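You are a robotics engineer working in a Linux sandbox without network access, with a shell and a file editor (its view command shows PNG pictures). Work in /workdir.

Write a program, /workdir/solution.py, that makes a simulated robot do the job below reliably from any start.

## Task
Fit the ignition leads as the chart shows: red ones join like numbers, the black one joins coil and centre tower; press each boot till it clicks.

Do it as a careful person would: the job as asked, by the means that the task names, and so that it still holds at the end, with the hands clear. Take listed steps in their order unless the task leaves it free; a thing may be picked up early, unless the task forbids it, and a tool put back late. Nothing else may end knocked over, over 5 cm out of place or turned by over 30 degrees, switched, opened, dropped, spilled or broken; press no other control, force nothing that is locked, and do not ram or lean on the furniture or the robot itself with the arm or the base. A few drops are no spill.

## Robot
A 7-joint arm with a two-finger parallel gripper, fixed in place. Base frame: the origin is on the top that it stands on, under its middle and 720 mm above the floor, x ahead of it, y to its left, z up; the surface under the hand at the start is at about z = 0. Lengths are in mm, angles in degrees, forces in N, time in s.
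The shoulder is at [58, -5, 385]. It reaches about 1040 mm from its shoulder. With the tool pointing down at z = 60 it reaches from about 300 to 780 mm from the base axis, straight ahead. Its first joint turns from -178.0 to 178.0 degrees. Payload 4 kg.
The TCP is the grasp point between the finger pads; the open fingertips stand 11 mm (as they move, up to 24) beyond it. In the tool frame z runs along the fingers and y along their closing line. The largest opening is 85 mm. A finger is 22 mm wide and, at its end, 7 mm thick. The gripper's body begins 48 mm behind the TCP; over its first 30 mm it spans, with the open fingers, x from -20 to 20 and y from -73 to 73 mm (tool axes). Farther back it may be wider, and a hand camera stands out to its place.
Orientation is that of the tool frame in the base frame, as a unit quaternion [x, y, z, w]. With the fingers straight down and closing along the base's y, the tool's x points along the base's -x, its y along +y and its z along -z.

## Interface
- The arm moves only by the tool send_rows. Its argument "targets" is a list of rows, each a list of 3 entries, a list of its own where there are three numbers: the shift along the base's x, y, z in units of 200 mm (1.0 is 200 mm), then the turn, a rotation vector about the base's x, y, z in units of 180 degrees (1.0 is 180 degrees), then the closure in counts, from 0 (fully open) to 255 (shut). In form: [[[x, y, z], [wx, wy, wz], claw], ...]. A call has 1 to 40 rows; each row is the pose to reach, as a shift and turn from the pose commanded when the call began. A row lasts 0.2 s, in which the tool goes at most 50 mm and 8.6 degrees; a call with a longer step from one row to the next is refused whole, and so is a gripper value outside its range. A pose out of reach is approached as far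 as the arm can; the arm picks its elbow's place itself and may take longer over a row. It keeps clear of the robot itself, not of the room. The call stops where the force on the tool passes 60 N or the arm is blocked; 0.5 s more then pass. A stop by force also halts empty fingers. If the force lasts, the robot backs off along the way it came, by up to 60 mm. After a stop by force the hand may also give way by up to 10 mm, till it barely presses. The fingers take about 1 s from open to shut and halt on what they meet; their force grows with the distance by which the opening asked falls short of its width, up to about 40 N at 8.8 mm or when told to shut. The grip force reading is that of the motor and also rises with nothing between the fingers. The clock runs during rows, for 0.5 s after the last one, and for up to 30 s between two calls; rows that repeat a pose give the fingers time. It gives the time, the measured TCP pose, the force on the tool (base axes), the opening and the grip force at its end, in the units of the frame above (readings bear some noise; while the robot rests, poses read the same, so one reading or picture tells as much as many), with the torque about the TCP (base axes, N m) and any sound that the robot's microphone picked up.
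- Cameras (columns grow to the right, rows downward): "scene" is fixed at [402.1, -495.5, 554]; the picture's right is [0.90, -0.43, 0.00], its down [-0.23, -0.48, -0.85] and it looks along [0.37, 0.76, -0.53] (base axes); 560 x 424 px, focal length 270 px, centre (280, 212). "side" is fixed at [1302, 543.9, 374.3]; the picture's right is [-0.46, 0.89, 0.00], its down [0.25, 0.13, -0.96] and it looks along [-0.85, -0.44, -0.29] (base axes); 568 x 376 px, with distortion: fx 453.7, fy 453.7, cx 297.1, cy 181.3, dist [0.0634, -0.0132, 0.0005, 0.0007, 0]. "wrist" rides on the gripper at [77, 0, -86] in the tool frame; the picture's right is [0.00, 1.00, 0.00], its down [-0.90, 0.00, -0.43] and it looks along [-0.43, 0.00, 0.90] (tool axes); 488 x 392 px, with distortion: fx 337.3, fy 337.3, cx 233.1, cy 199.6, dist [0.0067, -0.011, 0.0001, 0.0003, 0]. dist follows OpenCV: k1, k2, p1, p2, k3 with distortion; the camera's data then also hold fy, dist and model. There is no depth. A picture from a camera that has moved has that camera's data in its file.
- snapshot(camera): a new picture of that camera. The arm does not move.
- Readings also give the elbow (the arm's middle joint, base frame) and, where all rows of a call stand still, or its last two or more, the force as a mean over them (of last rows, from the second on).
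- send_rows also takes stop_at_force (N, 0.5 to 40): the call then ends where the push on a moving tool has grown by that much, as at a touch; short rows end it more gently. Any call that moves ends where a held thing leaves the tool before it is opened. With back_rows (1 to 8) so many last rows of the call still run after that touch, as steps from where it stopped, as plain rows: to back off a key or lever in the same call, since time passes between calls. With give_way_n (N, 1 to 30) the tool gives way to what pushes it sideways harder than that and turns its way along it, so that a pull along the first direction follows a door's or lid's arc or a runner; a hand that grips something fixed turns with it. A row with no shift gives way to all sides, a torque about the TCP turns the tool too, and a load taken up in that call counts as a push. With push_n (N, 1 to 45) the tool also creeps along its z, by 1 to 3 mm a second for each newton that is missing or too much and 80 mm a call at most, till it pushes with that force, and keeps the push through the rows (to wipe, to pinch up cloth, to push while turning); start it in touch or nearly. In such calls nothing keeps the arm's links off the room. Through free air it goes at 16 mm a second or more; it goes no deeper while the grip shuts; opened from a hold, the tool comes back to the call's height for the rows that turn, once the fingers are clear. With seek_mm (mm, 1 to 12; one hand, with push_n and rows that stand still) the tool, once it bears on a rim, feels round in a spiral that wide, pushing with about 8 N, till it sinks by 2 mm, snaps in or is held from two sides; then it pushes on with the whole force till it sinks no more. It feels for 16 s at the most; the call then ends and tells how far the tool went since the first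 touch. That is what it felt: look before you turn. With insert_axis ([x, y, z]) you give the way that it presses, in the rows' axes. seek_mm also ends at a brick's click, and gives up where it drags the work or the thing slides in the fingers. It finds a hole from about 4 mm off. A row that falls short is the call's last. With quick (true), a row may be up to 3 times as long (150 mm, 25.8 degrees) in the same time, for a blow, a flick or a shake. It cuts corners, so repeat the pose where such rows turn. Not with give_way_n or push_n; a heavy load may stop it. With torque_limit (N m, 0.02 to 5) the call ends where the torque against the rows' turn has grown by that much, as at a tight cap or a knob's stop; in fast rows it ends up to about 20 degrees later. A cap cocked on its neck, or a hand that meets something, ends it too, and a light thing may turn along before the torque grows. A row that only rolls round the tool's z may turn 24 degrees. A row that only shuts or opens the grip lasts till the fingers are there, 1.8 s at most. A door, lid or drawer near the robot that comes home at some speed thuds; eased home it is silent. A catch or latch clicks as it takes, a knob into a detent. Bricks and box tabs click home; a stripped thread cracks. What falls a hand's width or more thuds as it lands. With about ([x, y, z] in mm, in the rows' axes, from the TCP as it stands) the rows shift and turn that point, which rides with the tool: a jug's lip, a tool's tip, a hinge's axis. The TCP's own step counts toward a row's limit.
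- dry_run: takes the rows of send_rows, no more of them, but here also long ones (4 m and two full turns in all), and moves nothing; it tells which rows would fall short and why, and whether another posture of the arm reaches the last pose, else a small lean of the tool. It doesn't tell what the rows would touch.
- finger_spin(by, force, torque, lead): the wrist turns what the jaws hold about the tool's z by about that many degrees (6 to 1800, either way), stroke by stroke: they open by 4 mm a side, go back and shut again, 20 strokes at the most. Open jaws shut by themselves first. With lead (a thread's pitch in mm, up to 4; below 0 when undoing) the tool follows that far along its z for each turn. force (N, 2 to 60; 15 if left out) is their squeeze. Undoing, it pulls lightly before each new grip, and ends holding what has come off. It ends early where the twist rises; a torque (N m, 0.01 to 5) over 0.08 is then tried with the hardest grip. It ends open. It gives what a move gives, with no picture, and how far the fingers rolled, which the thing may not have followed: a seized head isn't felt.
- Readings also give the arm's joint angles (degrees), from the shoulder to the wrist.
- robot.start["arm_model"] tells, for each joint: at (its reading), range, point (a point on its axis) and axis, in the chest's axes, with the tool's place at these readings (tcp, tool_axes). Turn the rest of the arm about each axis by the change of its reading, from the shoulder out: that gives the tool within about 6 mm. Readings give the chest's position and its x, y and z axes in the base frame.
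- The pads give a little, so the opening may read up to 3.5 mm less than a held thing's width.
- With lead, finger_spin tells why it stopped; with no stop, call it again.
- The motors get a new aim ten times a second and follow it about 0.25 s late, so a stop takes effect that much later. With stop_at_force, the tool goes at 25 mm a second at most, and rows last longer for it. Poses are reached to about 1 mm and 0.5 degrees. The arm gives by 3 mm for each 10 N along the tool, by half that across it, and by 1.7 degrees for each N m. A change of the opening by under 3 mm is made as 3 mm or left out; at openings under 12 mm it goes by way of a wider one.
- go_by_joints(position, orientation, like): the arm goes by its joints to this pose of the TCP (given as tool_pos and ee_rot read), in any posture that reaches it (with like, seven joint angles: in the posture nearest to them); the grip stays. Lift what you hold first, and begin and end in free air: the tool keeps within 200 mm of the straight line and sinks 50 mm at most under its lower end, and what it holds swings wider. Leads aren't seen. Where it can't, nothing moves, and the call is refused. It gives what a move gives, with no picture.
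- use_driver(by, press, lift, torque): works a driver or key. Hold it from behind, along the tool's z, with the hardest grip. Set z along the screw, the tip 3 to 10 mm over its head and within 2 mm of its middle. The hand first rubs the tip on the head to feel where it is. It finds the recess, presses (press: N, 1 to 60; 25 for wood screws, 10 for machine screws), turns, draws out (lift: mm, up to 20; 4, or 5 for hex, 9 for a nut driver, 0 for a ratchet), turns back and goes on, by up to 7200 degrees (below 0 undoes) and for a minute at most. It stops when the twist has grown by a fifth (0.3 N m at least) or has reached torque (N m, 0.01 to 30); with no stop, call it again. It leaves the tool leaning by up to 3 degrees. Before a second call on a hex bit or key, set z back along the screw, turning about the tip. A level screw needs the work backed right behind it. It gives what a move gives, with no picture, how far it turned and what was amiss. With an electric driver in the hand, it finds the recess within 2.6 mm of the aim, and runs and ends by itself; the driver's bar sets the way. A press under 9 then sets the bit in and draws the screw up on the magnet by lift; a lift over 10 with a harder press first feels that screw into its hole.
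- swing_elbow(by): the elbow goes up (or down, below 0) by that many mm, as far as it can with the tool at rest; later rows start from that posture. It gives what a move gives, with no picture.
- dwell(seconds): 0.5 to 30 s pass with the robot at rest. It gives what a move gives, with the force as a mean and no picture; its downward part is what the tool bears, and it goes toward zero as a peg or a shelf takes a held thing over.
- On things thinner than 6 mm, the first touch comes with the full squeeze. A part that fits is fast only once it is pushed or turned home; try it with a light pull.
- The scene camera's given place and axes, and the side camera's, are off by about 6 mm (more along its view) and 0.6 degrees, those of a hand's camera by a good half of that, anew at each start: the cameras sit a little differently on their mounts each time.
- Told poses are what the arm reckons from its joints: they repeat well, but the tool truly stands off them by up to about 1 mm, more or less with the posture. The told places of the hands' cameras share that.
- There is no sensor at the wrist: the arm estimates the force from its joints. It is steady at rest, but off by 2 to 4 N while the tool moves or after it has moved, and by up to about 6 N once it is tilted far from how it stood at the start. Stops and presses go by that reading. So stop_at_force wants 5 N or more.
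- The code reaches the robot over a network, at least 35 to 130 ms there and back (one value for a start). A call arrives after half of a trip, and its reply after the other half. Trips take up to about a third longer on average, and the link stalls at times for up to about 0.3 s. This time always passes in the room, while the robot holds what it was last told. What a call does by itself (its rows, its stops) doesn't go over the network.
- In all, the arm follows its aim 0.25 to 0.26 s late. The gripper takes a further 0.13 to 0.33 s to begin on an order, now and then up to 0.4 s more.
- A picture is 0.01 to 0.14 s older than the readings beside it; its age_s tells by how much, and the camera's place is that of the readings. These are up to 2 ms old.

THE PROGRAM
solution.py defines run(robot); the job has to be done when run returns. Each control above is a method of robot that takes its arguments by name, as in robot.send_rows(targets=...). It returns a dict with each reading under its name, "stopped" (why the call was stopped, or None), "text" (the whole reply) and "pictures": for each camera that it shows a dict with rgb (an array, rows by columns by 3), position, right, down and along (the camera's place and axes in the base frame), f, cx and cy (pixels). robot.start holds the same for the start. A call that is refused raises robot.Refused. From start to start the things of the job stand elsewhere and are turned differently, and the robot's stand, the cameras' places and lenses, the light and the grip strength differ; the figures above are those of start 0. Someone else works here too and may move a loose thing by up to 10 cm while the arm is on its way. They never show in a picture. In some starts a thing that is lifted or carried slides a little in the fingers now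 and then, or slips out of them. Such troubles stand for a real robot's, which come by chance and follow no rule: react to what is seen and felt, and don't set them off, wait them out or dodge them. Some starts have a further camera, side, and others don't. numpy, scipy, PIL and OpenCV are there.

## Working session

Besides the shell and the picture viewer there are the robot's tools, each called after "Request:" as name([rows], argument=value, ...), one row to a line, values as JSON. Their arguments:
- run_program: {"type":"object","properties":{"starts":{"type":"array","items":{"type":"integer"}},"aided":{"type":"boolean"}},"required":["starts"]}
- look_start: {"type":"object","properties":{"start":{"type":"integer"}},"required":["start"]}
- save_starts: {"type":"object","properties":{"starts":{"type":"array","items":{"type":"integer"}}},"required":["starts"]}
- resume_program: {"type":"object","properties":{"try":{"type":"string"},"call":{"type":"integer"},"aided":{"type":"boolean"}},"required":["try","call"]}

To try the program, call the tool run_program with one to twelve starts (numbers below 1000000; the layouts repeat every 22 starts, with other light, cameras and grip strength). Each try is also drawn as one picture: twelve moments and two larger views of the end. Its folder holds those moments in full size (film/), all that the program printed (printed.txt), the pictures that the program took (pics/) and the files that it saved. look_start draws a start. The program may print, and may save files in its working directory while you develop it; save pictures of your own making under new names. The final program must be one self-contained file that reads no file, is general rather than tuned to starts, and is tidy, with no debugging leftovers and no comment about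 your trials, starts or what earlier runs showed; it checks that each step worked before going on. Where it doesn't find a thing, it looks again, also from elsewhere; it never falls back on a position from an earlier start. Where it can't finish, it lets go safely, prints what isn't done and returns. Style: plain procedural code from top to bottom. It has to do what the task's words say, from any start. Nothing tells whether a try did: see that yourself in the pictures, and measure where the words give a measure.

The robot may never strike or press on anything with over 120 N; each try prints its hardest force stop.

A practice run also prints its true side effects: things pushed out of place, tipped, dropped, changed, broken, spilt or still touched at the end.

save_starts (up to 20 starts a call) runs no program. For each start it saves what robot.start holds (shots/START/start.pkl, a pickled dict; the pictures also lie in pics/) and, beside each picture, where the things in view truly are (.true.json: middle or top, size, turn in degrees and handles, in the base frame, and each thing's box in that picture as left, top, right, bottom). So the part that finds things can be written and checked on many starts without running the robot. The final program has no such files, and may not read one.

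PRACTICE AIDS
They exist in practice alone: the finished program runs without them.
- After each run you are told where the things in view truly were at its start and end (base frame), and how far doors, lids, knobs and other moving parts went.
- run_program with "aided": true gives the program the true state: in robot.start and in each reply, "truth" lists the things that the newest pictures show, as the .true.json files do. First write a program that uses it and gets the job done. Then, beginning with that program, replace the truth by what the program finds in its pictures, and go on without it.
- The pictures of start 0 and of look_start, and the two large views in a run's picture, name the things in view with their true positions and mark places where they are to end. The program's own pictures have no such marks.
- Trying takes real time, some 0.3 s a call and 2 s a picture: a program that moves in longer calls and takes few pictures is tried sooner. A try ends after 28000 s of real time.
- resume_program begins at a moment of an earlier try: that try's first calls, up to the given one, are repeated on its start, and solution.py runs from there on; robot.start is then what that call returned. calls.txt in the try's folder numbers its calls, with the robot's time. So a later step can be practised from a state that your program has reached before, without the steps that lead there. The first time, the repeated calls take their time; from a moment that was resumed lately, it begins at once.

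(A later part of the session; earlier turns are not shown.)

```bash
cd /workdir; cat src/d_plan.py
```

```text
# ---------------------------------------------------------------- planning a grasp and a fit

# A boot is held with the fingers leaning toward its mouth, so that the cable passes the hand.
# Each lean is given with how much it is disliked.
SLANTS = {45: 0, 35: 1, 55: 1.5, 25: 2, 15: 4}
OPENINGS = (30, 26, 23)
RELEASE_OPENING = 24
CABLE_OPENING = 34
CARRY_HEIGHT = 138
# Board angles: the way the hand faces at a terminal, and the way the short lead is swung so
# that its free end comes to rest against the red leads over the plugs.
HEADINGS = np.arange(0, 181, 10.0)
TRAILS = (-165, -145)
TAIL_REACH = 380
AWKWARD_PLAN = 40
WORST_PLAN = 90


def stacked(items, *keys):
    return [np.array([getattr(item, key) for item in items]) for key in keys]


def bearing(v):
    return np.degrees(np.arctan2(v[..., 1], v[..., 0]))


def hand_at(p, r, opening):
    """Centres and radii of spheres that stand for the hand at poses; the fingers come first."""
    half, tip = opening / 2, finger_tip(opening)
    finger = [(x, half + 3.5, tip - 3.5, 3.5) for x in (-8, 0, 8)] + [(x, half + 4.5, tip - 10, 4.5) for x in (-7, 7)]
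    finger += [(x, half + 7, tip - back, 7) for x in (-4, 4) for back in (18, 30)]
    finger += [(0, half + 16, -25, 16), (0, 40 + opening / 7, -48, 20), (0, 45 + opening / 12, -70, 20), (55, 22, -148, 28)]
    body = [(0, 0, -66, 22), (-44, 0, -99, 22), (50, 0, -100, 18), (80, 0, -95, 25)] + [(0, 0, z, 44) for z in range(-115, -330, -50)]
    spheres = np.array([(x, side * y, z, radius) for x, y, z, radius in finger for side in (-1, 1)] + body)
    return p[..., None, :] + np.swapaxes(r @ spheres[:, :3].T, -1, -2), spheres[:, 3]


def hand_cost(job, cables, p, r, opening, margin=0.0):
    """What it costs to put the hand at poses: much for nearing rigid things, less for brushing cables."""
    centres, radii = hand_at(p, r, opening)
    rigid = np.maximum(0, margin + 0.35 * radii - (room_round(job, centres) - radii)) / (0.35 * radii + margin + 1)
    soft = np.maximum(0, 8 - (cables.query(centres, distance_upper_bound=55)[0] - radii)) / (8 + radii)
    return 60 * rigid.max(-1) ** 2 + 10 * soft.max(-1) ** 2 + 0.7 * (soft ** 2).sum(-1)


def finger_cost(views, p, r, inward, opening):
    """What it costs to bring the fingertips down round a boot and close them, by the leads seen in their way."""
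    centres, radii = hand_at(p - np.multiply.outer((0, 9), inward), r, opening)
    tips = np.stack([centres, hand_at(p - np.multiply.outer((0, 9), inward), r, 20)[0]])[..., :10, :]
    thick = np.maximum(*[thickness(views, colour, tips.reshape(-1, 3)) for colour in CABLE]).reshape(tips.shape[:-1])
    in_way, caught = np.clip(thick[0] + radii[:10] + 2, 0, 8), np.clip(thick[1] + 3, 0, 6)
    return 0.3 * np.maximum(in_way, caught).max((0, -1)) ** 2 + (30 - opening) / 5


def trail_of(start, waypoints, step, long_way=0):
    """Poses through waypoints, so close that no part of the hand moves by much more than a step."""
    legs = []
    for (p0, r0), (p1, r1) in zip([start] + waypoints, waypoints):
        way = long_way and not legs
        length = np.max(norm(p1 - p0) + 120 * (5 if way else norm(turn_between(r0, r1))))
        legs.append(sweep(p0, r0, p1, r1, int(length / step) + 1, way))
    return [np.concatenate(part) for part in zip(*legs)]


def path_cost(job, cables, joints, start, waypoints, opening, margin, long_way=0):
    """Cost of going through waypoints, from the room for the hand, the arm and its joints; and the last postures."""
    ps, rs = trail_of(start, waypoints, 14 + 2 * margin, long_way)
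    joints, room, links = follow(job.arm, joints, ps, rs)
    arm = np.maximum(0, 70 - cables.query(links, distance_upper_bound=70)[0]).max((0, 2)) / 70
    low = np.maximum(0, 75 - room_round(job, links[:, :, 1:])).max((0, 2)) / 20
    hand = hand_cost(job, cables, ps, rs, opening, margin).max(0)
    return hand + 12 * arm ** 2 + 10 * low ** 2 + (np.maximum(0, 16 - room) / 4) ** 2 + 40 * (room < 2), joints


def grip_frame(axis, inward, slant):
    """Tool orientation for a boot: the fingers come along `inward`, leaning toward the mouth by `slant`."""
    c, s = np.cos(np.radians(slant))[..., None], np.sin(np.radians(slant))[..., None]
    x, z = c * axis - s * inward, s * axis + c * inward
    return np.stack([x, np.cross(z, x), z], -1)


def held_mouth(slant, depth):
    """Where a boot's mouth lies in the tool frame when the fingers' corners reach that far past its axis."""
    c, s = np.cos(np.radians(slant)), np.sin(np.radians(slant))
    along = 22 + (np.minimum(depth * c / s, (22 - depth * s) / c) - depth * s / c) / 2
    return np.stack([-11 + depth * s + along * c, 0 * c, 23 - depth * c + along * s], -1)


def line_of(lead):
    """Points along a whole lead, boots included."""
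    cable = [lead.cable[:-1] + t * np.diff(lead.cable, axis=0) for t in (0, 0.5)]
    return np.concatenate(cable + [end.mouth - np.outer(np.arange(5, 50, 5), end.axis) for end in lead.ends])


def cables_apart_from(scene, points):
    return cKDTree(scene.high[cKDTree(points).query(scene.high)[0] > 16])


def cables_beside(scene, boot):
    return cables_apart_from(scene, boot.mouth - np.outer(np.arange(0, 70, 5), boot.axis))


def lies_on(upper, lower):
    """Whether one lead lies across another, from 0 to 1, by their heights round the crossing."""
    lines = line_of(upper), line_of(lower)
    gaps = norm(lines[0][:, None, :2] - lines[1][:, :2])
    if upper is lower or gaps.min() > 6:
        return 0
    crossing = lines[0][gaps.min(1).argmin(), :2]
    heights = [np.average(line[:, 2], weights=(1e-3 + (gap > 12)) * np.exp(-(norm(line[:, :2] - crossing) / 70) ** 2))
               for line, gap in zip(lines, (gaps.min(1), gaps.min(0)))]
    return ramp(heights[0] - heights[1], -2, 3)


def way_in(p, r, inward):
    return [(p - 150 * r[..., 2] + 50 * UP, r), (p - 80 * r[..., 2], r), (p - 20 * inward, r), (p, r)]


def way_up(p, r):
    return [(p + UP * np.clip(110 - p[..., 2:], 30, 85), r)]


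def way_to_seat(job, p, r, seat, seat_r, trail=None, early=0, low=0):
    """From above a grasp to above a terminal, by way of the front. With `trail`, a lead that hangs free is
    swung to that side, high or low; the hand then rolls round its boot, early or while standing it upright."""
    over = seat + UP * (CARRY_HEIGHT + 32 - np.minimum(seat[..., 2:], 132))
    before = over - 60 * unit(seat_r[..., 2] * (1, 1, 0))
    stage = to_board(job, 0.6 * before + 0.4 * p)
    stage[..., 1] = np.minimum(stage[..., 1], -130)
    if trail is None:
        return [(to_base(job, stage), sweep(p, r, before, seat_r, 5)[1][2]), (before, seat_r), (over, seat_r)]
    stage[..., 2] = before[..., 2] + 30
    stage += np.multiply.outer(low, (0, -40, -50))
    hinge = np.cross(UP, yawed(job.yaw + trail)[..., 0])
    roll = wrap(job.yaw + trail - bearing(seat_r[..., 2]))
    return [(before + t * (to_base(job, stage) - before),
             turn(np.asarray(t ** (1 - 0.7 * early))[..., None] * np.pi / 4 * hinge) @ yawed(t ** (1 + early) * roll) @ seat_r)
            for t in (1, 0.7, 0.3, 0)] + [(over, seat_r)]


def way_out(seat, r, aside=0):
    back = seat - 55 * unit(r[..., 2] + 0.4 * unit(r[..., 2] * (1, 1, 0)))
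    return [(back, r), (back - 70 * r[..., 2] + aside * r[..., 1] + 20 * UP, r)]


def seat_pose(job, name, heading, slant, mouth):
    """Tool pose with the held boot pressed home; the hand comes along the heading."""
    r = grip_frame(-UP, yawed(job.yaw + heading)[..., 0], slant)
    return boot_on(job, name).mouth - apply(r, mouth), r


def list_grasps(job, scene, boot, count):
    """The best ways to set the fingers round a boot, each unlike the others."""
    roll, slant, depth = grid(np.arange(-180, 180, 12), list(SLANTS), (6.5, 4.5)).T
    first, second = across(boot.axis)
    inward = np.outer(np.sin(np.radians(roll)), first) + np.outer(np.cos(np.radians(roll)), second)
    r, mouth = grip_frame(boot.axis, inward, slant), held_mouth(slant, depth)
    p = boot.mouth - apply(r, mouth)
    fingers = np.array([finger_cost(scene.views, p, r, inward, opening) for opening in OPENINGS])
    cost = (np.array([SLANTS[s] for s in slant]) + 3 * (depth < 6) + 3 * (1 - np.cos(np.radians(roll))) * norm(boot.axis[:2])
            + 30 * np.maximum(0, r[:, 2, 2] + 0.5) + fingers.min(0) + 30 * max(0, 0.75 - boot.score))
    for failed in job.failures:
        cost += (norm(boot.mouth - failed.boot.mouth) < 25) * (12 + 10 * (r[:, :, 2] @ failed.r[:, 2] > 0.97))
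    rough = cost + hand_cost(job, cables_beside(scene, boot), p, r, 28)
    keep = []
    for k in np.argsort(rough):
        if len(keep) < count and all(slant[k] != slant[j] or abs(wrap(roll[k] - roll[j])) > 20 for j in keep):
            keep.append(k)
    return [SimpleNamespace(boot=boot, p=p[k], r=r[k], inward=inward[k], slant=slant[k], mouth=mouth[k], depth=depth[k],
                            opening=OPENINGS[fingers[:, k].argmin()], cost=cost[k], way_back=[]) for k in keep]


def reach_grasps(job, scene, boot, count):
    """The best grasps of a boot with the cost of getting there, either way round, and the arm's posture there."""
    grasps, cables, reached = list_grasps(job, scene, boot, 2 * count), cables_beside(scene, boot), []
    far, near, *close = way_in(*stacked(grasps, "p", "r", "inward"))
    for long_way in (0, 1):
        coming, joints = path_cost(job, cables, job.joints, (job.p, job.r), [far, near], 30, 8, long_way)
        closing, joints = path_cost(job, cables, joints, near, close, 28, 0)
        reached += [SimpleNamespace(**{**vars(grasp), "cost": grasp.cost + cost + 2 * long_way}, long_way=long_way, joints=posture)
                    for grasp, cost, posture in zip(grasps, coming + closing, joints)]
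    return sorted(reached, key=lambda grasp: grasp.cost)[:count]


def tail_cost(job, tail):
    """How awkward a place on the board is for a loose end: it should lie in front, on the bench and in reach."""
    reach = norm(to_base(job, tail)[..., :2] - (60, 0))
    beyond = [(300 - reach) / 25, (reach - 720) / 25, (-225 - tail[..., 1]) / 15, (tail[..., 1] + 130) / 35,
              (np.abs(tail[..., 0] + 90) - 300) / 25]
    return (np.maximum(0, beyond) ** 2).sum(0)


def list_seats(job, lead, grasp, name, cables):
    """Ways to stand the hand at a terminal with this grasp, costed by how the cable would then lie."""
    terminal = np.array(TERMINALS[name], float)
    far = to_board(job, next((end.mouth for end in lead.ends if end is not grasp.boot), lead.cable[-1]))
    hangs_free = lead.colour == "black" and not lead.ends[0].on
    styles = (TRAILS, (0, 1), (0, 1)) if hangs_free else ([bearing(far - terminal)], [0], [0])
    heading, trail, early, low = grid(HEADINGS, *styles).T
    seats, rs = seat_pose(job, name, heading, np.array(grasp.slant), grasp.mouth)
    from_hand = np.abs(wrap(trail - heading - 180))
    cost = grasp.cost + low + ((heading - 90) / 50) ** 2 + hand_cost(job, cables, seats - 2 * UP, rs, RELEASE_OPENING, 1)
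    wanted = 64 if len(lead.ends) == 2 else 90
    cost += (np.maximum(0, wanted - from_hand) / (10 if lead.ends[0].on and lead.colour == "red" else 6)) ** 2
    if lead.ends[0].on:
        swing = wrap(trail - 90) - wrap(bearing(far - to_board(job, grasp.boot.mouth)) - 90)
        twist = wrap(lean_and_roll(rs)[1] - lean_and_roll(grasp.r)[1]) - swing
        cost += (twist / 90) ** 2
    elif not hangs_free:
        cost += tail_cost(job, terminal + TAIL_REACH * yawed(trail)[..., 0])
    return [SimpleNamespace(lead=lead, grasp=grasp, name=name, hangs_free=hangs_free, heading=heading[k], trail=trail[k],
                            early=early[k], low=low[k], seat=seats[k], seat_r=rs[k], cost=cost[k]) for k in range(len(cost))]


def lead_cost(scene, lead):
    """A lead that hangs over the bench's edge is taken before it can slide off. Others are best
    taken from the top of the heap, and first those that crowd the black one."""
    if lead.ends[0].on:
        return 0
    if np.count_nonzero(lead.cable[:, 2] < -12) > 3 and lead.ends[0].score > 0.7:
        return -100
    cost = 8 * (len(lead.ends) < 2) + 16 * sum(lies_on(other, lead) for other in scene.leads)
    for other in scene.leads:
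        if other.colour == "black" and other is not lead:
            gaps = [norm(line_of(lead) - end.mouth + 25 * end.axis).min() for end in other.ends]
            cost -= 5 * lies_on(lead, other) + 7 * ramp(np.array(gaps), 40, 20).sum()
    return cost


def plan_fit(job, scene, leads, names):
    """The cheapest way to take a loose boot of one of these leads and press it on one of these terminals."""
    options, best = [], None
    cables = cables_apart_from(scene, np.concatenate([line_of(lead) for lead in leads]))
    for lead in leads:
        for boot in [end for end in lead.ends if not end.on]:
            for grasp in reach_grasps(job, scene, boot, 4 if len(leads) > 1 else 9):
                grasp.cost += lead_cost(scene, lead)
                options += [option for name in names for option in list_seats(job, lead, grasp, name, cables)]
    options.sort(key=lambda option: option.cost)
    for batch in [options[k:k + 60] for k in range(0, min(len(options), 900), 60)]:
        if best and batch[0].cost > best.cost:
            break
        p, r, joints = stacked([option.grasp for option in batch], "p", "r", "joints")
        seat, seat_r, trail, early, low, costs = stacked(batch, "seat", "seat_r", "trail", "early", "low", "cost")
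        lift = way_up(p, r)
        carry = way_to_seat(job, *lift[0], seat, seat_r, trail if batch[0].hangs_free else None, early, low)
        carrying, joints = path_cost(job, cables, joints, (p, r), lift + carry, 17, 2)
        leaving, _ = path_cost(job, cables, joints, (seat, seat_r), way_out(seat, seat_r), RELEASE_OPENING, 0)
        for option, cost in zip(batch, costs + carrying + leaving):
            option.cost = cost
        best = min(batch + [best or batch[0]], key=lambda option: option.cost)
    return best


def crowding(job, scene, lead, spots):
    """How near other leads lie to these places on the board."""
    lying = np.concatenate([line_of(other) for other in scene.leads if other is not lead] + [[(9999, 0, 0)]])
    return np.maximum(0, 5 - cKDTree(lying[:, :2]).query(to_base(job, spots)[..., :2])[0] / 10)


def swing_round(job, scene, lead):
    """Turns and shifts that swing the free end of a half fitted lead up, round and down in front."""
    terminal, pivot = np.array(TERMINALS[lead.ends[0].on]), lead.ends[0].mouth + 80 * UP
    goals = np.array([TRAILS[1]]) if lead.colour == "black" else np.arange(10, 60, 5.0) - (70 if terminal[0] < -100 else 180)
    tails = terminal + TAIL_REACH * yawed(goals)[..., 0]
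    goal = goals[np.argmin(tail_cost(job, tails) + crowding(job, scene, lead, tails))]
    swing = wrap(goal + 90) - wrap(bearing(lead.cable[-1] - pivot) - job.yaw + 90)
    hinge = unit(np.cross(lead.cable[-1] - pivot, UP))
    turns = [yawed(share * swing) @ turn(np.radians(rise) * hinge)
             for rise, share in [(20, 0)] + [(40, share) for share in np.linspace(0, 1, 6)] + [(20, 1), (3, 1)]]
    return [(r, pivot - r @ pivot) for r in turns]


def lay_out(job, scene, lead):
    """Turns and shifts that lift a loose lead and lay it along the board, where its boots lie free."""
    middle, goals = lead.cable[len(lead.cable) // 2], grid(np.arange(-150, 0, 20), np.arange(-200, -110, 10), [4])
    ends = goals + np.multiply.outer((-1, 1), [(CABLE[lead.colour] / 2 + 30, 0, 0)])
    near = norm(to_base(job, goals) - middle) < 40
    goal = to_base(job, goals[np.argmin((tail_cost(job, ends) + crowding(job, scene, lead, ends)).sum(0) + 9 * near)])
    r = yawed(wrap(2 * (job.yaw - bearing(lead.cable[-1] - lead.cable[0]))) / 2)
    return [(np.eye(3), 70 * UP), (r, goal + 70 * UP - r @ middle), (r, goal + 8 * UP - r @ middle)]


def plan_move(job, scene, lead):
    """How to take a lead by its cable and bring it to where its loose boots are easier to take."""
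    if lead.ends[0].on:
        moves, best_share, shares, rolls = swing_round(job, scene, lead), 0.65, (0.5, 0.6, 0.7), np.arange(-75, 76, 25)
    else:
        moves, best_share, shares, rolls = lay_out(job, scene, lead), 0.5, np.arange(0.15, 0.86, 0.07), (-10, 0, 10)
    share, roll, slant, sign = grid(shares, rolls, (-40, -20, 0, 20, 40), (-1, 1)).T
    k = np.int32(share * len(lead.cable))
    axis = unit(lead.cable[k + 3] - lead.cable[k - 3]) * sign[:, None]
    first, second = across(axis)
    inward = np.sin(np.radians(roll))[:, None] * first + np.cos(np.radians(roll))[:, None] * second
    r = grip_frame(axis, inward, slant)
    lying = np.minimum(room_round(job, lead.cable[k], for_hand=False), lead.cable[k, 2]) < 14
    p = lead.cable[k] - apply(r, np.where(lying[:, None], np.outer(slant, (-0.22, 0, 0)) + (0, 0, 20.5), (0, 0, 8)))
    way = [(p - 130 * r[..., 2], r), (p, r)] + [(p @ turned.T + shifted, turned @ r) for turned, shifted in moves]
    way.append((way[-1][0] - 110 * way[-1][1][..., 2], way[-1][1]))
    cost = path_cost(job, cables_apart_from(scene, line_of(lead)), job.joints, (job.p, job.r), way, CABLE_OPENING, 1)[0]
    cost += 20 * np.abs(share - best_share) + (roll / 50) ** 2 + (slant / 25) ** 2 + 30 * np.maximum(0, r[:, 2, 2] + 0.4)
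    cost += 3 * crowding(job, scene, lead, to_board(job, lead.cable[k])) * lying
    best = cost.argmin()
    return SimpleNamespace(way=[(p[best], r[best]) for p, r in way], cost=cost[best])
```

```bash
cd /workdir; cat src/c_leads.py; cat src/b_board.py; cat dev/hook.py; cat build.sh
```

```text
# ---------------------------------------------------------------- finding the leads

CABLE = {"red": 455, "black": 265}
BOOT_LENGTH = 50
SEATED = 19
BOOT_PROFILE = np.array([(2, 8.8), (8, 8.4), (15, 8.3), (22, 8.3), (29, 8.5), (34, 8.8), (39, 7.5), (44, 6.0), (49, 4.8),
                         (56, 4.0)])
EDGE_BIAS = {"red": 0.0, "black": 0.5}
NO_CABLES = cKDTree([(0, 0, 9999)])


def read_light(job, views):
    """The colour of the grey plug block, by which all pictures are balanced."""
    spots = to_base(job, grid((-304, -232, -160), np.arange(-20, 21, 5), [42]))
    job.grey = np.nanmedian(np.concatenate([sample(v, v.rgb.astype(np.float32), spots, np.nan) for v in views]), 0)


def outline(mask, unknown):
    """Signed distance in pixels to the edge of a mask, above 0 inside, from a mask of twice the size."""
    inside = cv2.distanceTransform(np.uint8(mask), cv2.DIST_L2, 5)
    outside = cv2.distanceTransform(np.uint8(~mask), cv2.DIST_L2, 5)
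    signed = np.clip(np.where(mask, inside - 0.5, 0.5 - outside), -200, 200) / 2
    return [cv2.resize(np.float32(image), None, fx=0.5, fy=0.5, interpolation=cv2.INTER_AREA) for image in (signed, ~unknown)]


def wide_parts(mask, radius):
    """The parts of a mask that a disc of this radius fits into."""
    cores = cv2.distanceTransform(np.uint8(mask), cv2.DIST_L2, 5) > radius
    return cv2.distanceTransform(np.uint8(~cores), cv2.DIST_L2, 5) < radius + 8


def finger_tip(opening):
    """How far the fingertips stand beyond the TCP."""
    return 23.3 - 12.3 * (opening / 85) ** 2.5


def finger_mask(job, view, shape):
    """Where the robot's own fingers are, in a picture of twice the size."""
    mask, half = np.zeros(shape, np.uint8), max(job.opening, 17) / 2
    for side in (-1, 1):
        corners = np.concatenate([grid((-13, 13), side * np.array((half - 2.5, half + 9.5)), [finger_tip(2 * half) + 2]),
                                  grid((-20, 20), side * np.array((half - 4.5, half + 33.5)), [-40])])
        pixels = np.stack(project(view, job.at + corners @ job.at_r.T)[:2], 1)
        cv2.fillConvexPoly(mask, cv2.convexHull(np.int32(2 * pixels)), 1)
    return mask > 0


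def find_colours(job, view):
    """Give a view its maps of red and black: distance to the edge, whether it can tell, and the board's depth."""
    height, width = view.rgb.shape[:2]
    cols, rows = np.meshgrid(np.arange(width), np.arange(height))
    rays = np.stack([(cols - view.centre[0]) / view.focal[0], (rows - view.centre[1]) / view.focal[1], np.ones(cols.shape)], -1) @ view.axes.T
    depth = board_depth(job, view.eye, rays)
    behind = to_board(job, view.eye + rays * depth[..., None])[..., :2]
    parts = [cv2.dilate(np.uint8(norm(behind - TERMINALS[name][:2]) < 50), np.ones((5, 5))) for name in ("centre tower", "coil")]
    balanced = np.stack(channels(view, 0.5), -1) / np.float32(job.grey + 4)
    r, g, b, on_cap, on_coil = [cv2.resize(image, None, fx=2, fy=2) for image in (*cv2.split(balanced), *parts)]
    blue = np.maximum(b - r, 0) / 2
    bright, dim = np.maximum(np.maximum(r, g - blue / 2), b - blue), np.minimum(np.minimum(r, g), b)
    red = r / np.maximum(g, b) > 1.7 + 0.8 * on_cap
    fingers = finger_mask(job, view, red.shape)
    black = (3 * bright - 2 * dim < 0.85) & ~red & ~fingers
    under_red = cv2.dilate(np.uint8(red), np.ones((7, 7))) > 0
    dark_ground = wide_parts(black, 44) | black & (on_coil > 0)
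    view.maps = {"red": cv2.merge(outline(red & ~fingers, fingers) + [depth]),
                 "black": cv2.merge(outline(black, fingers | under_red & ~black | dark_ground) + [depth])}
    return view


def measure(view, colour, points):
    """How deep inside that colour points appear (mm, below 0 outside), and whether the view can tell."""
    cols, rows, depth = project(view, points)
    signed, known, board = np.moveaxis(lookup(view.maps[colour], cols, rows), -1, 0)
    return (signed + EDGE_BIAS[colour]) * depth / view.focal[0], (known > 0.99) & (depth > 60) & (depth < board + 4)


def thickness(views, colour, points):
    """The radius of lead that all views allow round points; -99 where fewer than two can tell."""
    least, count = np.full(len(points), 99, np.float32), np.zeros(len(points), int)
    left = np.arange(len(points))
    for view in views:
        inside, known = measure(view, colour, points[left])
        least[left] = np.minimum(least[left], np.where(known, inside, 99))
        count[left] += known
        left = left[least[left] > -8]
    return np.where(count >= 2, least, -99)


def carve(job, views, colour):
    """Points over the bench that lie in leads of a colour, with the thickness there."""
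    points = to_base(job, grid(np.arange(-560, 440, 8), np.arange(-400, 200, 8), np.arange(-92, 380, 8)))
    points = points[thickness(views, colour, points) > -6]
    points = points[room_round(job, points, for_hand=False) > -4]
    points = (points[:, None] + grid(*[(-8 / 3, 0, 8 / 3)] * 3)).reshape(-1, 3)
    thick = thickness(views, colour, points)
    return points[thick > 0.5], thick[thick > 0.5]


def distance_to(p, boxes, cylinders):
    room = np.full(p.shape[:-1], 999, np.float32)
    x, y, z = np.float32(np.moveaxis(p, -1, 0))
    gaps = [[np.maximum(a - c, c - b) for a, b, c in zip(low, high, (x, y, z))] for low, high in boxes]
    gaps += [[np.hypot(x - x0, y - y0) - radius, np.maximum(z - high, low - z)] for x0, y0, radius, low, high in cylinders]
    for gap in gaps:
        room = np.minimum(room, np.sqrt(sum(np.maximum(g, 0) ** 2 for g in gap)) + np.minimum(np.max(gap, 0), 0))
    return room


def room_round(job, points, for_hand=True):
    """Distance from points to the bench, the board and the robot's stand; for the hand also to
    the fitted boots, the space of the chart and the wall behind it."""
    p = to_board(job, points)
    posts = [(u, v, 9, 0, z + 20) if for_hand and name in job.fitted else (u, v, 4.5, 0, z)
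             for name, (u, v, z) in TERMINALS.items()]
    room = np.minimum(distance_to(p, BOXES, CYLINDERS + posts), distance_to(points, STAND_BOXES, STAND_CYLINDERS))
    if not for_hand:
        return np.minimum(room, np.maximum(p[..., 2], -240 - p[..., 1]))
    chart = np.minimum(np.maximum((75 + 0.5 * p[..., 2] - p[..., 1]) * 0.89, p[..., 2] - 275), 320 - p[..., 1])
    return np.minimum(np.minimum(room, chart), np.maximum(p[..., 2], -310 - p[..., 1]))


def boot_score(views, colour, mouth, axis, blur, least_views=2):
    """How well the outlines of boots fit the views, 1 at best. The axis points out of the mouth."""
    total, count = 0, 0
    back, radius = BOOT_PROFILE[:, :1], BOOT_PROFILE[:, 1:]
    for view in views:
        ray = unit(mouth - 20 * axis - view.eye)
        side = unit(np.cross(axis, ray))
        ahead = np.cross(side, axis) * -np.sign((axis * ray).sum(-1, keepdims=True))
        spine = mouth[:, None] - back * axis[:, None]
        rim = [mouth + 8.3 * (np.cos(a) * ahead + np.sin(a) * side) for a in (-0.8, -0.4, 0, 0.4, 0.8)]
        edge = np.concatenate([spine + radius * side[:, None], spine - radius * side[:, None], np.stack(rim, 1)], 1)
        inside, known = measure(view, colour, np.concatenate([edge, spine[:, 1::2]], 1))
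        miss = np.concatenate([inside[:, :-5], np.minimum(inside[:, -5:] - 0.7 * radius[1::2, 0], 0)], 1) / blur
        fit = 1 - np.where(miss > 0, 1, 2.5) * miss ** 2 / (miss ** 2 + np.where(miss > 0, 1, 2.5))
        weight = known * np.r_[np.ones(20), np.full(5, 2), np.ones(5)]
        total, count = total + (weight * fit).sum(1), count + weight.sum(1)
    return total / np.maximum(count, 35 * least_views)


def climb(score, x, spread, rounds=12, tries=48):
    """Improve each row of x by random steps that get smaller. Gives the rows and their scores."""
    random = np.random.default_rng(0)
    for k in range(rounds):
        steps = random.normal(size=(tries, 1, x.shape[1])) * spread * 0.08 ** (k / rounds) * random.uniform(0.2, 1, (tries, 1, 1))
        steps[0] = 0
        scores = score((x + steps).reshape(-1, x.shape[1])).reshape(tries, -1)
        x = x + steps[scores.argmax(0), 0]
    return x, scores.max(0)


def fit_boots(views, colour, mouths, axes, blur, spread=3.0):
    def score(x):
        axis = unit(x[:, 3:])
        return boot_score(views, colour, x[:, :3] + 20 * axis, axis, blur)

    x, scores = climb(score, np.c_[mouths - 20 * axes, axes], np.repeat((spread, spread / 18), 3), rounds=16)
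    return x[:, :3] + 20 * unit(x[:, 3:]), unit(x[:, 3:]), scores


def best_apart(mouths, axes, scores, count):
    """Indices of the best boots that are not the same boot twice."""
    kept = []
    middles = mouths - 20 * axes
    for k in np.argsort(-scores)[:3000]:
        if all(norm(middles[k] - middles[j]) > (16 if axes[k] @ axes[j] > 0.7 else 0) for j in kept):
            kept.append(k)
            if len(kept) == count:
                break
    return kept


def find_boots(job, views, colour, points, thick):
    """Boots of a colour among carved points, best first."""
    order = np.argsort(-thick)[:np.count_nonzero(thick > 5.3)]
    seeds = points[order[rank_in_cell(points[order] // 7) == 0][:1500]]
    k = np.arange(240) + 0.5
    ways = np.stack([np.cos(2.39996 * k), np.sin(2.39996 * k), 0 * k], 1) * np.sqrt(1 - (k / 120 - 1) ** 2)[:, None] + np.outer(k / 120 - 1, UP)
    axes, mouths = np.tile(ways, (len(seeds), 1)), (seeds[:, None] + 17 * ways).reshape(-1, 3)
    for back, least in ((46, -1.5), (5, 1.5), (30, 2.5)):
        keep = thickness(views, colour, mouths - back * axes) > least
        mouths, axes = mouths[keep], axes[keep]
    if not len(mouths):
        return []
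    scores = [boot_score(views, colour, mouths[k:k + 5000], axes[k:k + 5000], 3.0) for k in range(0, len(mouths), 5000)]
    keep = best_apart(mouths, axes, np.concatenate(scores), 40 if colour == "red" else 24)
    mouths, axes, _ = fit_boots(views, colour, mouths[keep], axes[keep], 2.5, 5.0)
    mouths, axes, scores = fit_boots(views, colour, mouths, axes, 1.5, 2.0)
    boots = []
    for k in np.argsort(-scores):
        middle = mouths[k] - 18 * axes[k]
        if scores[k] > 0.4 and all(norm(middle - b.mouth + 18 * b.axis) > 14 for b in boots):
            boots.append(SimpleNamespace(colour=colour, mouth=mouths[k], axis=axes[k], score=scores[k], on=None))
            rest_on_bench(boots[-1])
    return boots


def rest_on_bench(boot):
    """Correct a boot that seems to be sunk a little into the bench."""
    ends = np.array([boot.mouth, boot.mouth - 34 * boot.axis])
    sunk = 8.5 * norm(boot.axis[:2]) - ends[:, 2]
    if 0 < sunk.max() < 7:
        ends[:, 2] += sunk if abs(boot.axis[2]) < 0.1 else sunk.max()
        boot.mouth, boot.axis = ends[0], unit(ends[0] - ends[1])


def rank_in_cell(cells):
    """For each row, how many rows before it are the same."""
    keys = cells @ 211.0 ** np.arange(cells.shape[1])
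    order = np.argsort(keys, kind="stable")
    ranks = np.empty(len(keys), int)
    ranks[order] = np.arange(len(keys)) - np.searchsorted(keys[order], keys[order])
    return ranks


def trace(job, views, boot, ends, others=NO_CABLES):
    """Follow the cable from a boot for its known length, shunning the cables of other leads.
    Gives a cost and a path to each of the ends, and last those of the best way to anywhere."""
    steps = round(CABLE[boot.colour] / 10)
    bends = np.array([(0, 0)] + [(size * np.cos(a), size * np.sin(a)) for size, n in ((0.1, 6), (0.22, 10), (0.4, 12))
                                 for a in np.arange(n) * 2 * np.pi / n + size])
    paths, ways, costs = (boot.mouth - BOOT_LENGTH * boot.axis)[None, None], -boot.axis[None], np.zeros(1)
    found = [(np.inf, None)] * len(ends)
    for step in range(1, steps + 3):
        first, second = across(ways)
        ways = unit(ways[:, None] + bends[:, :1] * first[:, None] + bends[:, 1:] * second[:, None])
        points = paths[:, -1:] + 10 * ways
        seen = 0
        costs = costs[:, None] + 14 * norm(bends) ** 2
        for view in views:
            inside, known = measure(view, boot.colour, points)
            costs = costs + np.where(known, np.minimum(np.maximum(3.2 - inside, 0) ** 2 / 8, 3), 0.25) * 4 / len(views)
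            seen = seen + known
        costs, points, ways = (costs + 0.5 * (seen < 2)).ravel(), points.reshape(-1, 3), ways.reshape(-1, 3)
        order = np.argsort(costs)
        order = order[rank_in_cell(np.c_[points[order] // 4, ways[order] // 0.25]) == 0]
        keep = order[np.argsort(costs[order] + 1.5 * rank_in_cell(points[order] // 24))[:260]]
        paths, ways = np.concatenate([paths[keep // len(bends)], points[keep, None]], 1), ways[keep]
        costs = (costs[keep] + np.clip(-3 - room_round(job, points[keep], for_hand=False), 0, 10)
                 + 4 * (others.query(points[keep], distance_upper_bound=9)[0] < 9))
        for k, end in enumerate(ends if step >= steps - 3 else ()):
            total = (costs + (norm(paths[:, -1] - end.mouth + BOOT_LENGTH * end.axis) / 5) ** 2 + 10 * (1 - ways @ end.axis)
                     + 2 * (step - CABLE[boot.colour] / 10) ** 2)
            if total.min() < found[k][0]:
                found[k] = (total.min(), paths[total.argmin()])
    return found + [(costs.min(), paths[costs.argmin(), :-2])]


def centred(views, colour, cable):
    """A traced cable, moved onto the middle of what the views show."""
    aside, rise = grid(np.arange(-6, 6.1, 0.75), np.arange(-10, 10.1, 1)).T
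    first, second = across(unit(np.gradient(cable, axis=0)))
    points = cable[:, None] + aside[:, None] * first[:, None] + rise[:, None] * second[:, None]
    costs = 0.002 * (aside ** 2 + rise ** 2)
    for view in views:
        inside, known = measure(view, colour, points)
        costs = costs + np.where(known, np.minimum(np.maximum(4.5 - inside, 0) ** 2, 16), 1)
    return points[np.arange(len(cable)), costs.argmin(1)]


def colour_for(name):
    return "black" if name in ("coil", "centre tower") else "red"


def boot_on(job, name):
    """The boot as it stands when pressed home on a terminal."""
    mouth = to_base(job, TERMINALS[name]) - SEATED * UP
    return SimpleNamespace(colour=colour_for(name), mouth=mouth, axis=-UP, score=0.8, on=name)


def is_bare(job, views, name):
    """Whether the views show a terminal bare (True) or with its boot on (False); None if they don't tell."""
    points = to_base(job, TERMINALS[name]) + np.outer((5, 10, 15), UP)
    bare, covered = 0, 0
    for view in views:
        (red, known), (black, _) = measure(view, "red", points), measure(view, "black", points)
        own = red if colour_for(name) == "red" else black
        bare, covered = bare + (known & (np.maximum(red, black) < -3)).sum(), covered + (known & (own > 3)).sum()
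    return True if bare >= max(3, covered / 2) else False if covered >= 5 and not bare else None


def best_links(links, count):
    """The cheapest choice of so many links (cost, ends, path) that share no end; each one short costs 400."""
    best = (400 * count, [])
    for k, link in enumerate(links if count else ()):
        if link[0] * count < best[0]:
            cost, rest = best_links([other for other in links[k + 1:] if not set(other[1]) & set(link[1])], count - 1)
            best = min(best, (link[0] + cost, [link] + rest), key=lambda choice: choice[0])
    return best


def find_leads(job, views, colour, boots):
    """Pair loose boots with each other, and with fitted boots whose other end is loose, by their cables."""
    open_pairs = [pair for pair in PAIRS if colour_for(pair[0]) == colour and not job.fitted >= set(pair)]
    ends = [boot_on(job, name) for pair in open_pairs for name in pair if name in job.fitted] + boots
    traces = [trace(job, views, end, ends) for end in ends]
    links, aloft = [], [100 * (end.mouth[2] > 110) for end in ends]
    for i, end in enumerate(ends):
        if end.on or end.score > 0.6 and traces[i][-1][0] < 200:
            links.append((-100 if end.on else 380 - 100 * end.score + aloft[i], [i], traces[i][-1][1]))
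        for j in range(i + 1, len(ends)):
            (cost, path), (other, _) = sorted([traces[i][j], traces[j][i]], key=lambda way: way[0])
            cost += 0.1 * min(other, 300) + 150 * (1.8 - end.score - ends[j].score)
            if cost < 300 and not ends[j].on:
                cost += -400 if end.on else aloft[i] + aloft[j]
                links.append((cost, [i, j], path if path is traces[i][j][1] else path[::-1]))
    leads = [SimpleNamespace(colour=colour, ends=[ends[i] for i in chosen], cable=centred(views, colour, path), cost=cost)
             for cost, chosen, path in best_links(sorted(links, key=lambda link: link[0]), len(open_pairs))[1]]
    whole = [lead.cable for lead in leads if len(lead.ends) == 2]
    for lead in leads:
        if whole and len(lead.ends) == 1:
            lead.cable = centred(views, colour, trace(job, views, lead.ends[0], [], cKDTree(np.concatenate(whole)))[-1][1])
    return leads


def read_scene(job, views):
    """The leads that are not yet fitted at both ends, and the points of all leads that stand high."""
    leads, high = [], [np.full((1, 3), 9999.0)]
    for colour in CABLE:
        standing = np.array([boot_on(job, name).mouth + 20 * UP for name in job.fitted if colour_for(name) == colour] + [(0, 0, 9999)])
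        points, thick = carve(job, views, colour)
        high.append(points[(points[:, 2] > 40) & (thick > 1.5)][::2])
        boots = [boot for boot in find_boots(job, views, colour, points, thick)
                 if norm(standing - boot.mouth + 20 * boot.axis).min() > 25]
        leads += find_leads(job, views, colour, boots[:14])
    return SimpleNamespace(views=views, leads=leads, high=np.concatenate(high))


def plate_patch(job, view, image, u, v, half, step):
    """A square of the plate round a board point, as seen from straight above."""
    offsets = np.arange(-half, half + step / 2, step)
    points = (grid(offsets, offsets, [0]) + (u, v, PLATE_TOP)).reshape(len(offsets), -1, 3)
    return sample(view, image, to_base(job, points), np.nan)


def spot_labels(job, view, reach):
    """The white number labels that a view shows within reach of their places: (index, column, row)."""
    white = view.rgb.min(2).astype(np.float32)
    step, found = 0.5, []
    for k, (u, v, half) in enumerate(LABELS):
        if hidden(job, view, to_base(job, grid([u - half, u + half], [v - half, v + half], [PLATE_TOP]))).any():
            continue
        patch = plate_patch(job, view, white, u, v, half + 3 + reach, step)
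        if np.isnan(patch).any():
            continue
        a, b = np.meshgrid(*[np.arange(-half - 3, half + 3.1, step)] * 2)
        beyond = np.maximum(np.abs(a), np.abs(b)) - half
        edge = np.float32(-np.sign(beyond) * (np.abs(beyond) < 2.6))
        sides = [cv2.matchTemplate(patch, edge * (side > 0) * (np.abs(along) < half - 1) / (10 * half / step), cv2.TM_CCORR)
                 for side, along in ((a, b), (-a, b), (b, a), (-b, a))]
        score = cv2.resize(sum(sides) + 2 * np.min(sides, 0), None, fx=5, fy=5, interpolation=cv2.INTER_CUBIC)
        i, j = np.unravel_index(score.argmax(), score.shape)
        if min(side[i // 5, j // 5] for side in sides) > 0.22 * patch.max():
            seen = (u + (i - 2) * step / 5 - reach, v + (j - 2) * step / 5 - reach, PLATE_TOP)
            found.append((k, *project(view, to_base(job, seen))[:2]))
    return found


def label_errors(job, view, seen):
    """How many pixels the labels seen lie from where the view should show them."""
    places = np.array([(u, v, PLATE_TOP) for u, v, _ in LABELS])[seen[:, 0].astype(int)]
    return np.stack(project(view, to_base(job, places), float)[:2], 1) - seen[:, 1:]


def calibrate(job, raw_views):
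    """Fit the board's place and the hand camera's mounting to the labels. False if they don't fit."""
    def misses(x, spots):
        place_board(job, *x[:3])
        errors = [label_errors(job, remounted(view, x[3:]), seen) for view, seen in zip(raw_views, spots) if len(seen)]
        return np.concatenate([np.concatenate(errors).ravel(), x[3:] / (15, 15, 15, 25, 25, 25)])

    x = np.r_[job.origin[:2], job.yaw, np.zeros(6)]
    for reach in (18, 8, 3):
        spots = [np.array(spot_labels(job, remounted(view, x[3:]), reach), float) for view in raw_views]
        if sum(map(len, spots)) < 8:
            return False
        x = least_squares(misses, x, args=(spots,), loss="cauchy", f_scale=reach / 6).x
        errors = np.abs(misses(x, spots)[:-6])
    job.mount_error = x[3:]
    return np.median(errors) < 0.6 and len(errors) >= 32


def registered(job, view):
    """The view, turned a little so that the labels in it lie where they are known to be."""
    seen = np.array(spot_labels(job, view, 6), float)
    if len(seen) < 3:
        return view

    def misses(x):
        return np.r_[label_errors(job, remounted(view, np.r_[0, 0, 0, x]), seen).ravel(), x / 8]

    return remounted(view, np.r_[0, 0, 0, least_squares(misses, np.zeros(3), loss="soft_l1", f_scale=0.4).x])


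# ---- development logging
import pickle as _pk, time as _t
np.set_printoptions(suppress=True, precision=1, linewidth=200)
_LOG = []
_F = open("dev.txt", "w"); _LF = open("log.pkl", "wb")
def _say(*a): print(*a, file=_F, flush=True)
def _r(x): return np.round(np.asarray(x, float), 1)
_TRUTH = [None]
def _true_boots(job):
    return [t for t in (_TRUTH[0] or []) if "boot" in t["name"]]
def _near(job, c):
    T = _true_boots(job)
    if not T: return None
    return min(T, key=lambda t: norm(np.array(t["centre"]) - c))
def snap(job):
    o = job.robot.snapshot(camera="wrist"); p = o["pictures"]["wrist"]; _TRUTH[0] = o.get("truth")
    _LOG.append(dict(p, P=job.at, R=job.at_r, truth=o.get("truth"), t=job.reply["time_s"], opening=job.opening))
    _pk.dump(_LOG[-1], _LF); _LF.flush()
    return as_view(p)
def _wrap(name, after, before=None):
    f = globals()[name]
    def g(*a, **k):
        if before: before(*a)
        t = _t.process_time(); n = len(_LOG); out = f(*a, **k)
        job = a[0]
        try: msg = after(out, *a)
        except Exception as e: msg = "log error %r" % e
        if msg is not None: _say("%6.1f %s [pic %d, cpu %.1f] %s" % (job.reply["time_s"], name, len(_LOG) - 1, _t.process_time() - t, msg))
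        return out
    globals()[name] = g
_nr = note_reply
def note_reply(job, reply):
    ok = _nr(job, reply)
    if not ok or ("heard" in reply["text"] and not job.heard):
        _say("%6.1f   !" % reply["time_s"], reply["stopped"], [l[:200] for l in reply["text"].split("\n") if "reach" in l or "heard" in l], _r(job.force), _r(job.joints), _r(to_board(job, job.at)) if hasattr(job, "axes") else "")
    return ok
_STATES = []
def _scene(out, job, views):
    ids = [next(k for k in range(len(_LOG) - 1, -1, -1) if _LOG[k]["rgb"] is v.rgb) for v in views]
    _STATES.append(dict(kind="scene", pic=len(_LOG), n=len(views), ids=ids, fitted=set(job.fitted), leads=out.leads, high=out.high, joints=job.joints, p=job.p, r=job.r, failures=list(job.failures)))
    return "scene %d high %d" % (len([s for s in _STATES if s["kind"] == "scene"]) - 1, len(out.high)) + "".join("\n        %s %.0f " % (l.colour, l.cost) + " | ".join("%s %.2f %s z%.2f" % (e.on or "", e.score, to_board(job, e.mouth).round(), e.axis[2]) for e in l.ends) for l in out.leads)
def _dump(job, *a): _pk.dump(({k: v for k, v in vars(job).items() if k not in ("robot", "reply")}, _STATES), open("states.pkl", "wb"))
_wrap("read_scene", _scene, _dump)
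_wrap("calibrate", lambda o, job, v: "%s %s %.2f %s" % (o, job.origin, job.yaw, job.mount_error))
_wrap("plan_fit", lambda o, job, *a: "None" if not o else "%s mouth %s slant %d roll %.0f depth %.1f open %d head %d trail %d e%d%d long %d grasp %.1f cost %.1f" % (o.name, to_board(job, o.grasp.boot.mouth).round(), o.grasp.slant, np.degrees(np.arcsin(o.grasp.r[2, 1])), o.grasp.depth, o.grasp.opening, o.heading, o.trail, o.early, o.low, o.grasp.long_way, o.grasp.cost, o.cost))
_WAS = [None]
def _close(o, job, scene, grasp):
    b = grasp.boot; c = b.mouth - 25 * b.axis; t = _near(job, c)
    return "%s score %.2f moved %s open %d" % (o, b.score, _r(b.mouth - _WAS[0]), grasp.opening) + (" err %s tilt %.0f true %d" % (_r(c - t["centre"]), np.degrees(np.arccos(abs(b.axis[2]))), t["tilt"]) if t else "")
_wrap("look_closely", _close, lambda job, scene, grasp: _WAS.__setitem__(0, grasp.boot.mouth.copy()))
def _held(job, where):
    snap(job)
    t = _near(job, job.at); a = np.radians(job.slant); c = job.mouth - 25 * np.array([np.cos(a), 0, np.sin(a)])
    _STATES.append(dict(kind="held", where=where, pic=len(_LOG) - 1, mouth=job.mouth, slant=job.slant))
    return " w %.1f" % job.reply["width"] + (" true-model centre %s tilt %d" % (_r((np.array(t["centre"]) - job.at) @ job.at_r - c), t["tilt"]) if t else "")
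_wrap("take", lambda o, job, g: "%s w %.1f miss %s held %s %.1f" % (o, job.reply["width"], _r((job.at - g.p) @ g.r), _r(getattr(job, "mouth", 0)), getattr(job, "slant", 0)))
_NUDGES = []
_nu = nudge
def nudge(job, p):
    out = _nu(job, p); _NUDGES.append((job.at.copy(), job.force.copy(), job.heard)); return out
def _pre_press(job, seat):
    _NUDGES.clear(); _say("%6.1f   above [pic %d]" % (job.reply["time_s"], len(_LOG)), _held(job, "above"))
_wrap("press", lambda o, job, s: "%s " % o + " ".join("%.1f:%d,%d,%d%s" % (s[2] + SEATED - p[2], *(f - _NUDGES[0][1]), "*" * h) for p, f, h in _NUDGES[1:]), _pre_press)
_wrap("plan_move", lambda o, job, sc, lead: "cost %.1f %s grip %s z %s end %s tail %s" % (o.cost, lead.colour, to_board(job, o.way[1][0]).round(), _r(o.way[1][1][:, 2] @ job.axes), to_board(job, o.way[-2][0]).round(), to_board(job, lead.cable[-1]).round()))
_sf = set_fingers
def set_fingers(job, opening):
    was = job.opening; _sf(job, opening)
    if was == CABLE_OPENING and opening == 0: _say("%6.1f   cable grip w %.1f [pic %d]" % (job.reply["time_s"], job.reply["width"], len(_LOG))); snap(job)
_MISS = [0]
def _missed(o, *a):
    _MISS[0] += not o
_wrap("fit_next", _missed)
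_wrap("move_lead", lambda o, *a: "")
_wrap("put_back", lambda o, *a: "")
_wrap("draw_aside", lambda o, job, g: "%s" % _r(g.free_side @ job.axes))
_wrap("is_bare", lambda o, job, v, name: "%s %s" % (name, o) if o is not False else None)
_JOB = []
_fb = find_board
def find_board(job):
    _JOB.append(job); return _fb(job)
_run = run
def run(robot):
    try: _run(robot)
    finally:
        job = _JOB[0]
        _dump(job)
        print("fitted", len(job.fitted), "misses", _MISS[0], "time", job.reply["time_s"])
#!/bin/sh
cd /workdir
if [ "$1" = final ]; then cat src/[a-y]_*.py > solution.py; else cat src/[a-y]_*.py dev/hook.py $1 > solution.py; fi
python -m py_compile solution.py && wc -l solution.py
```

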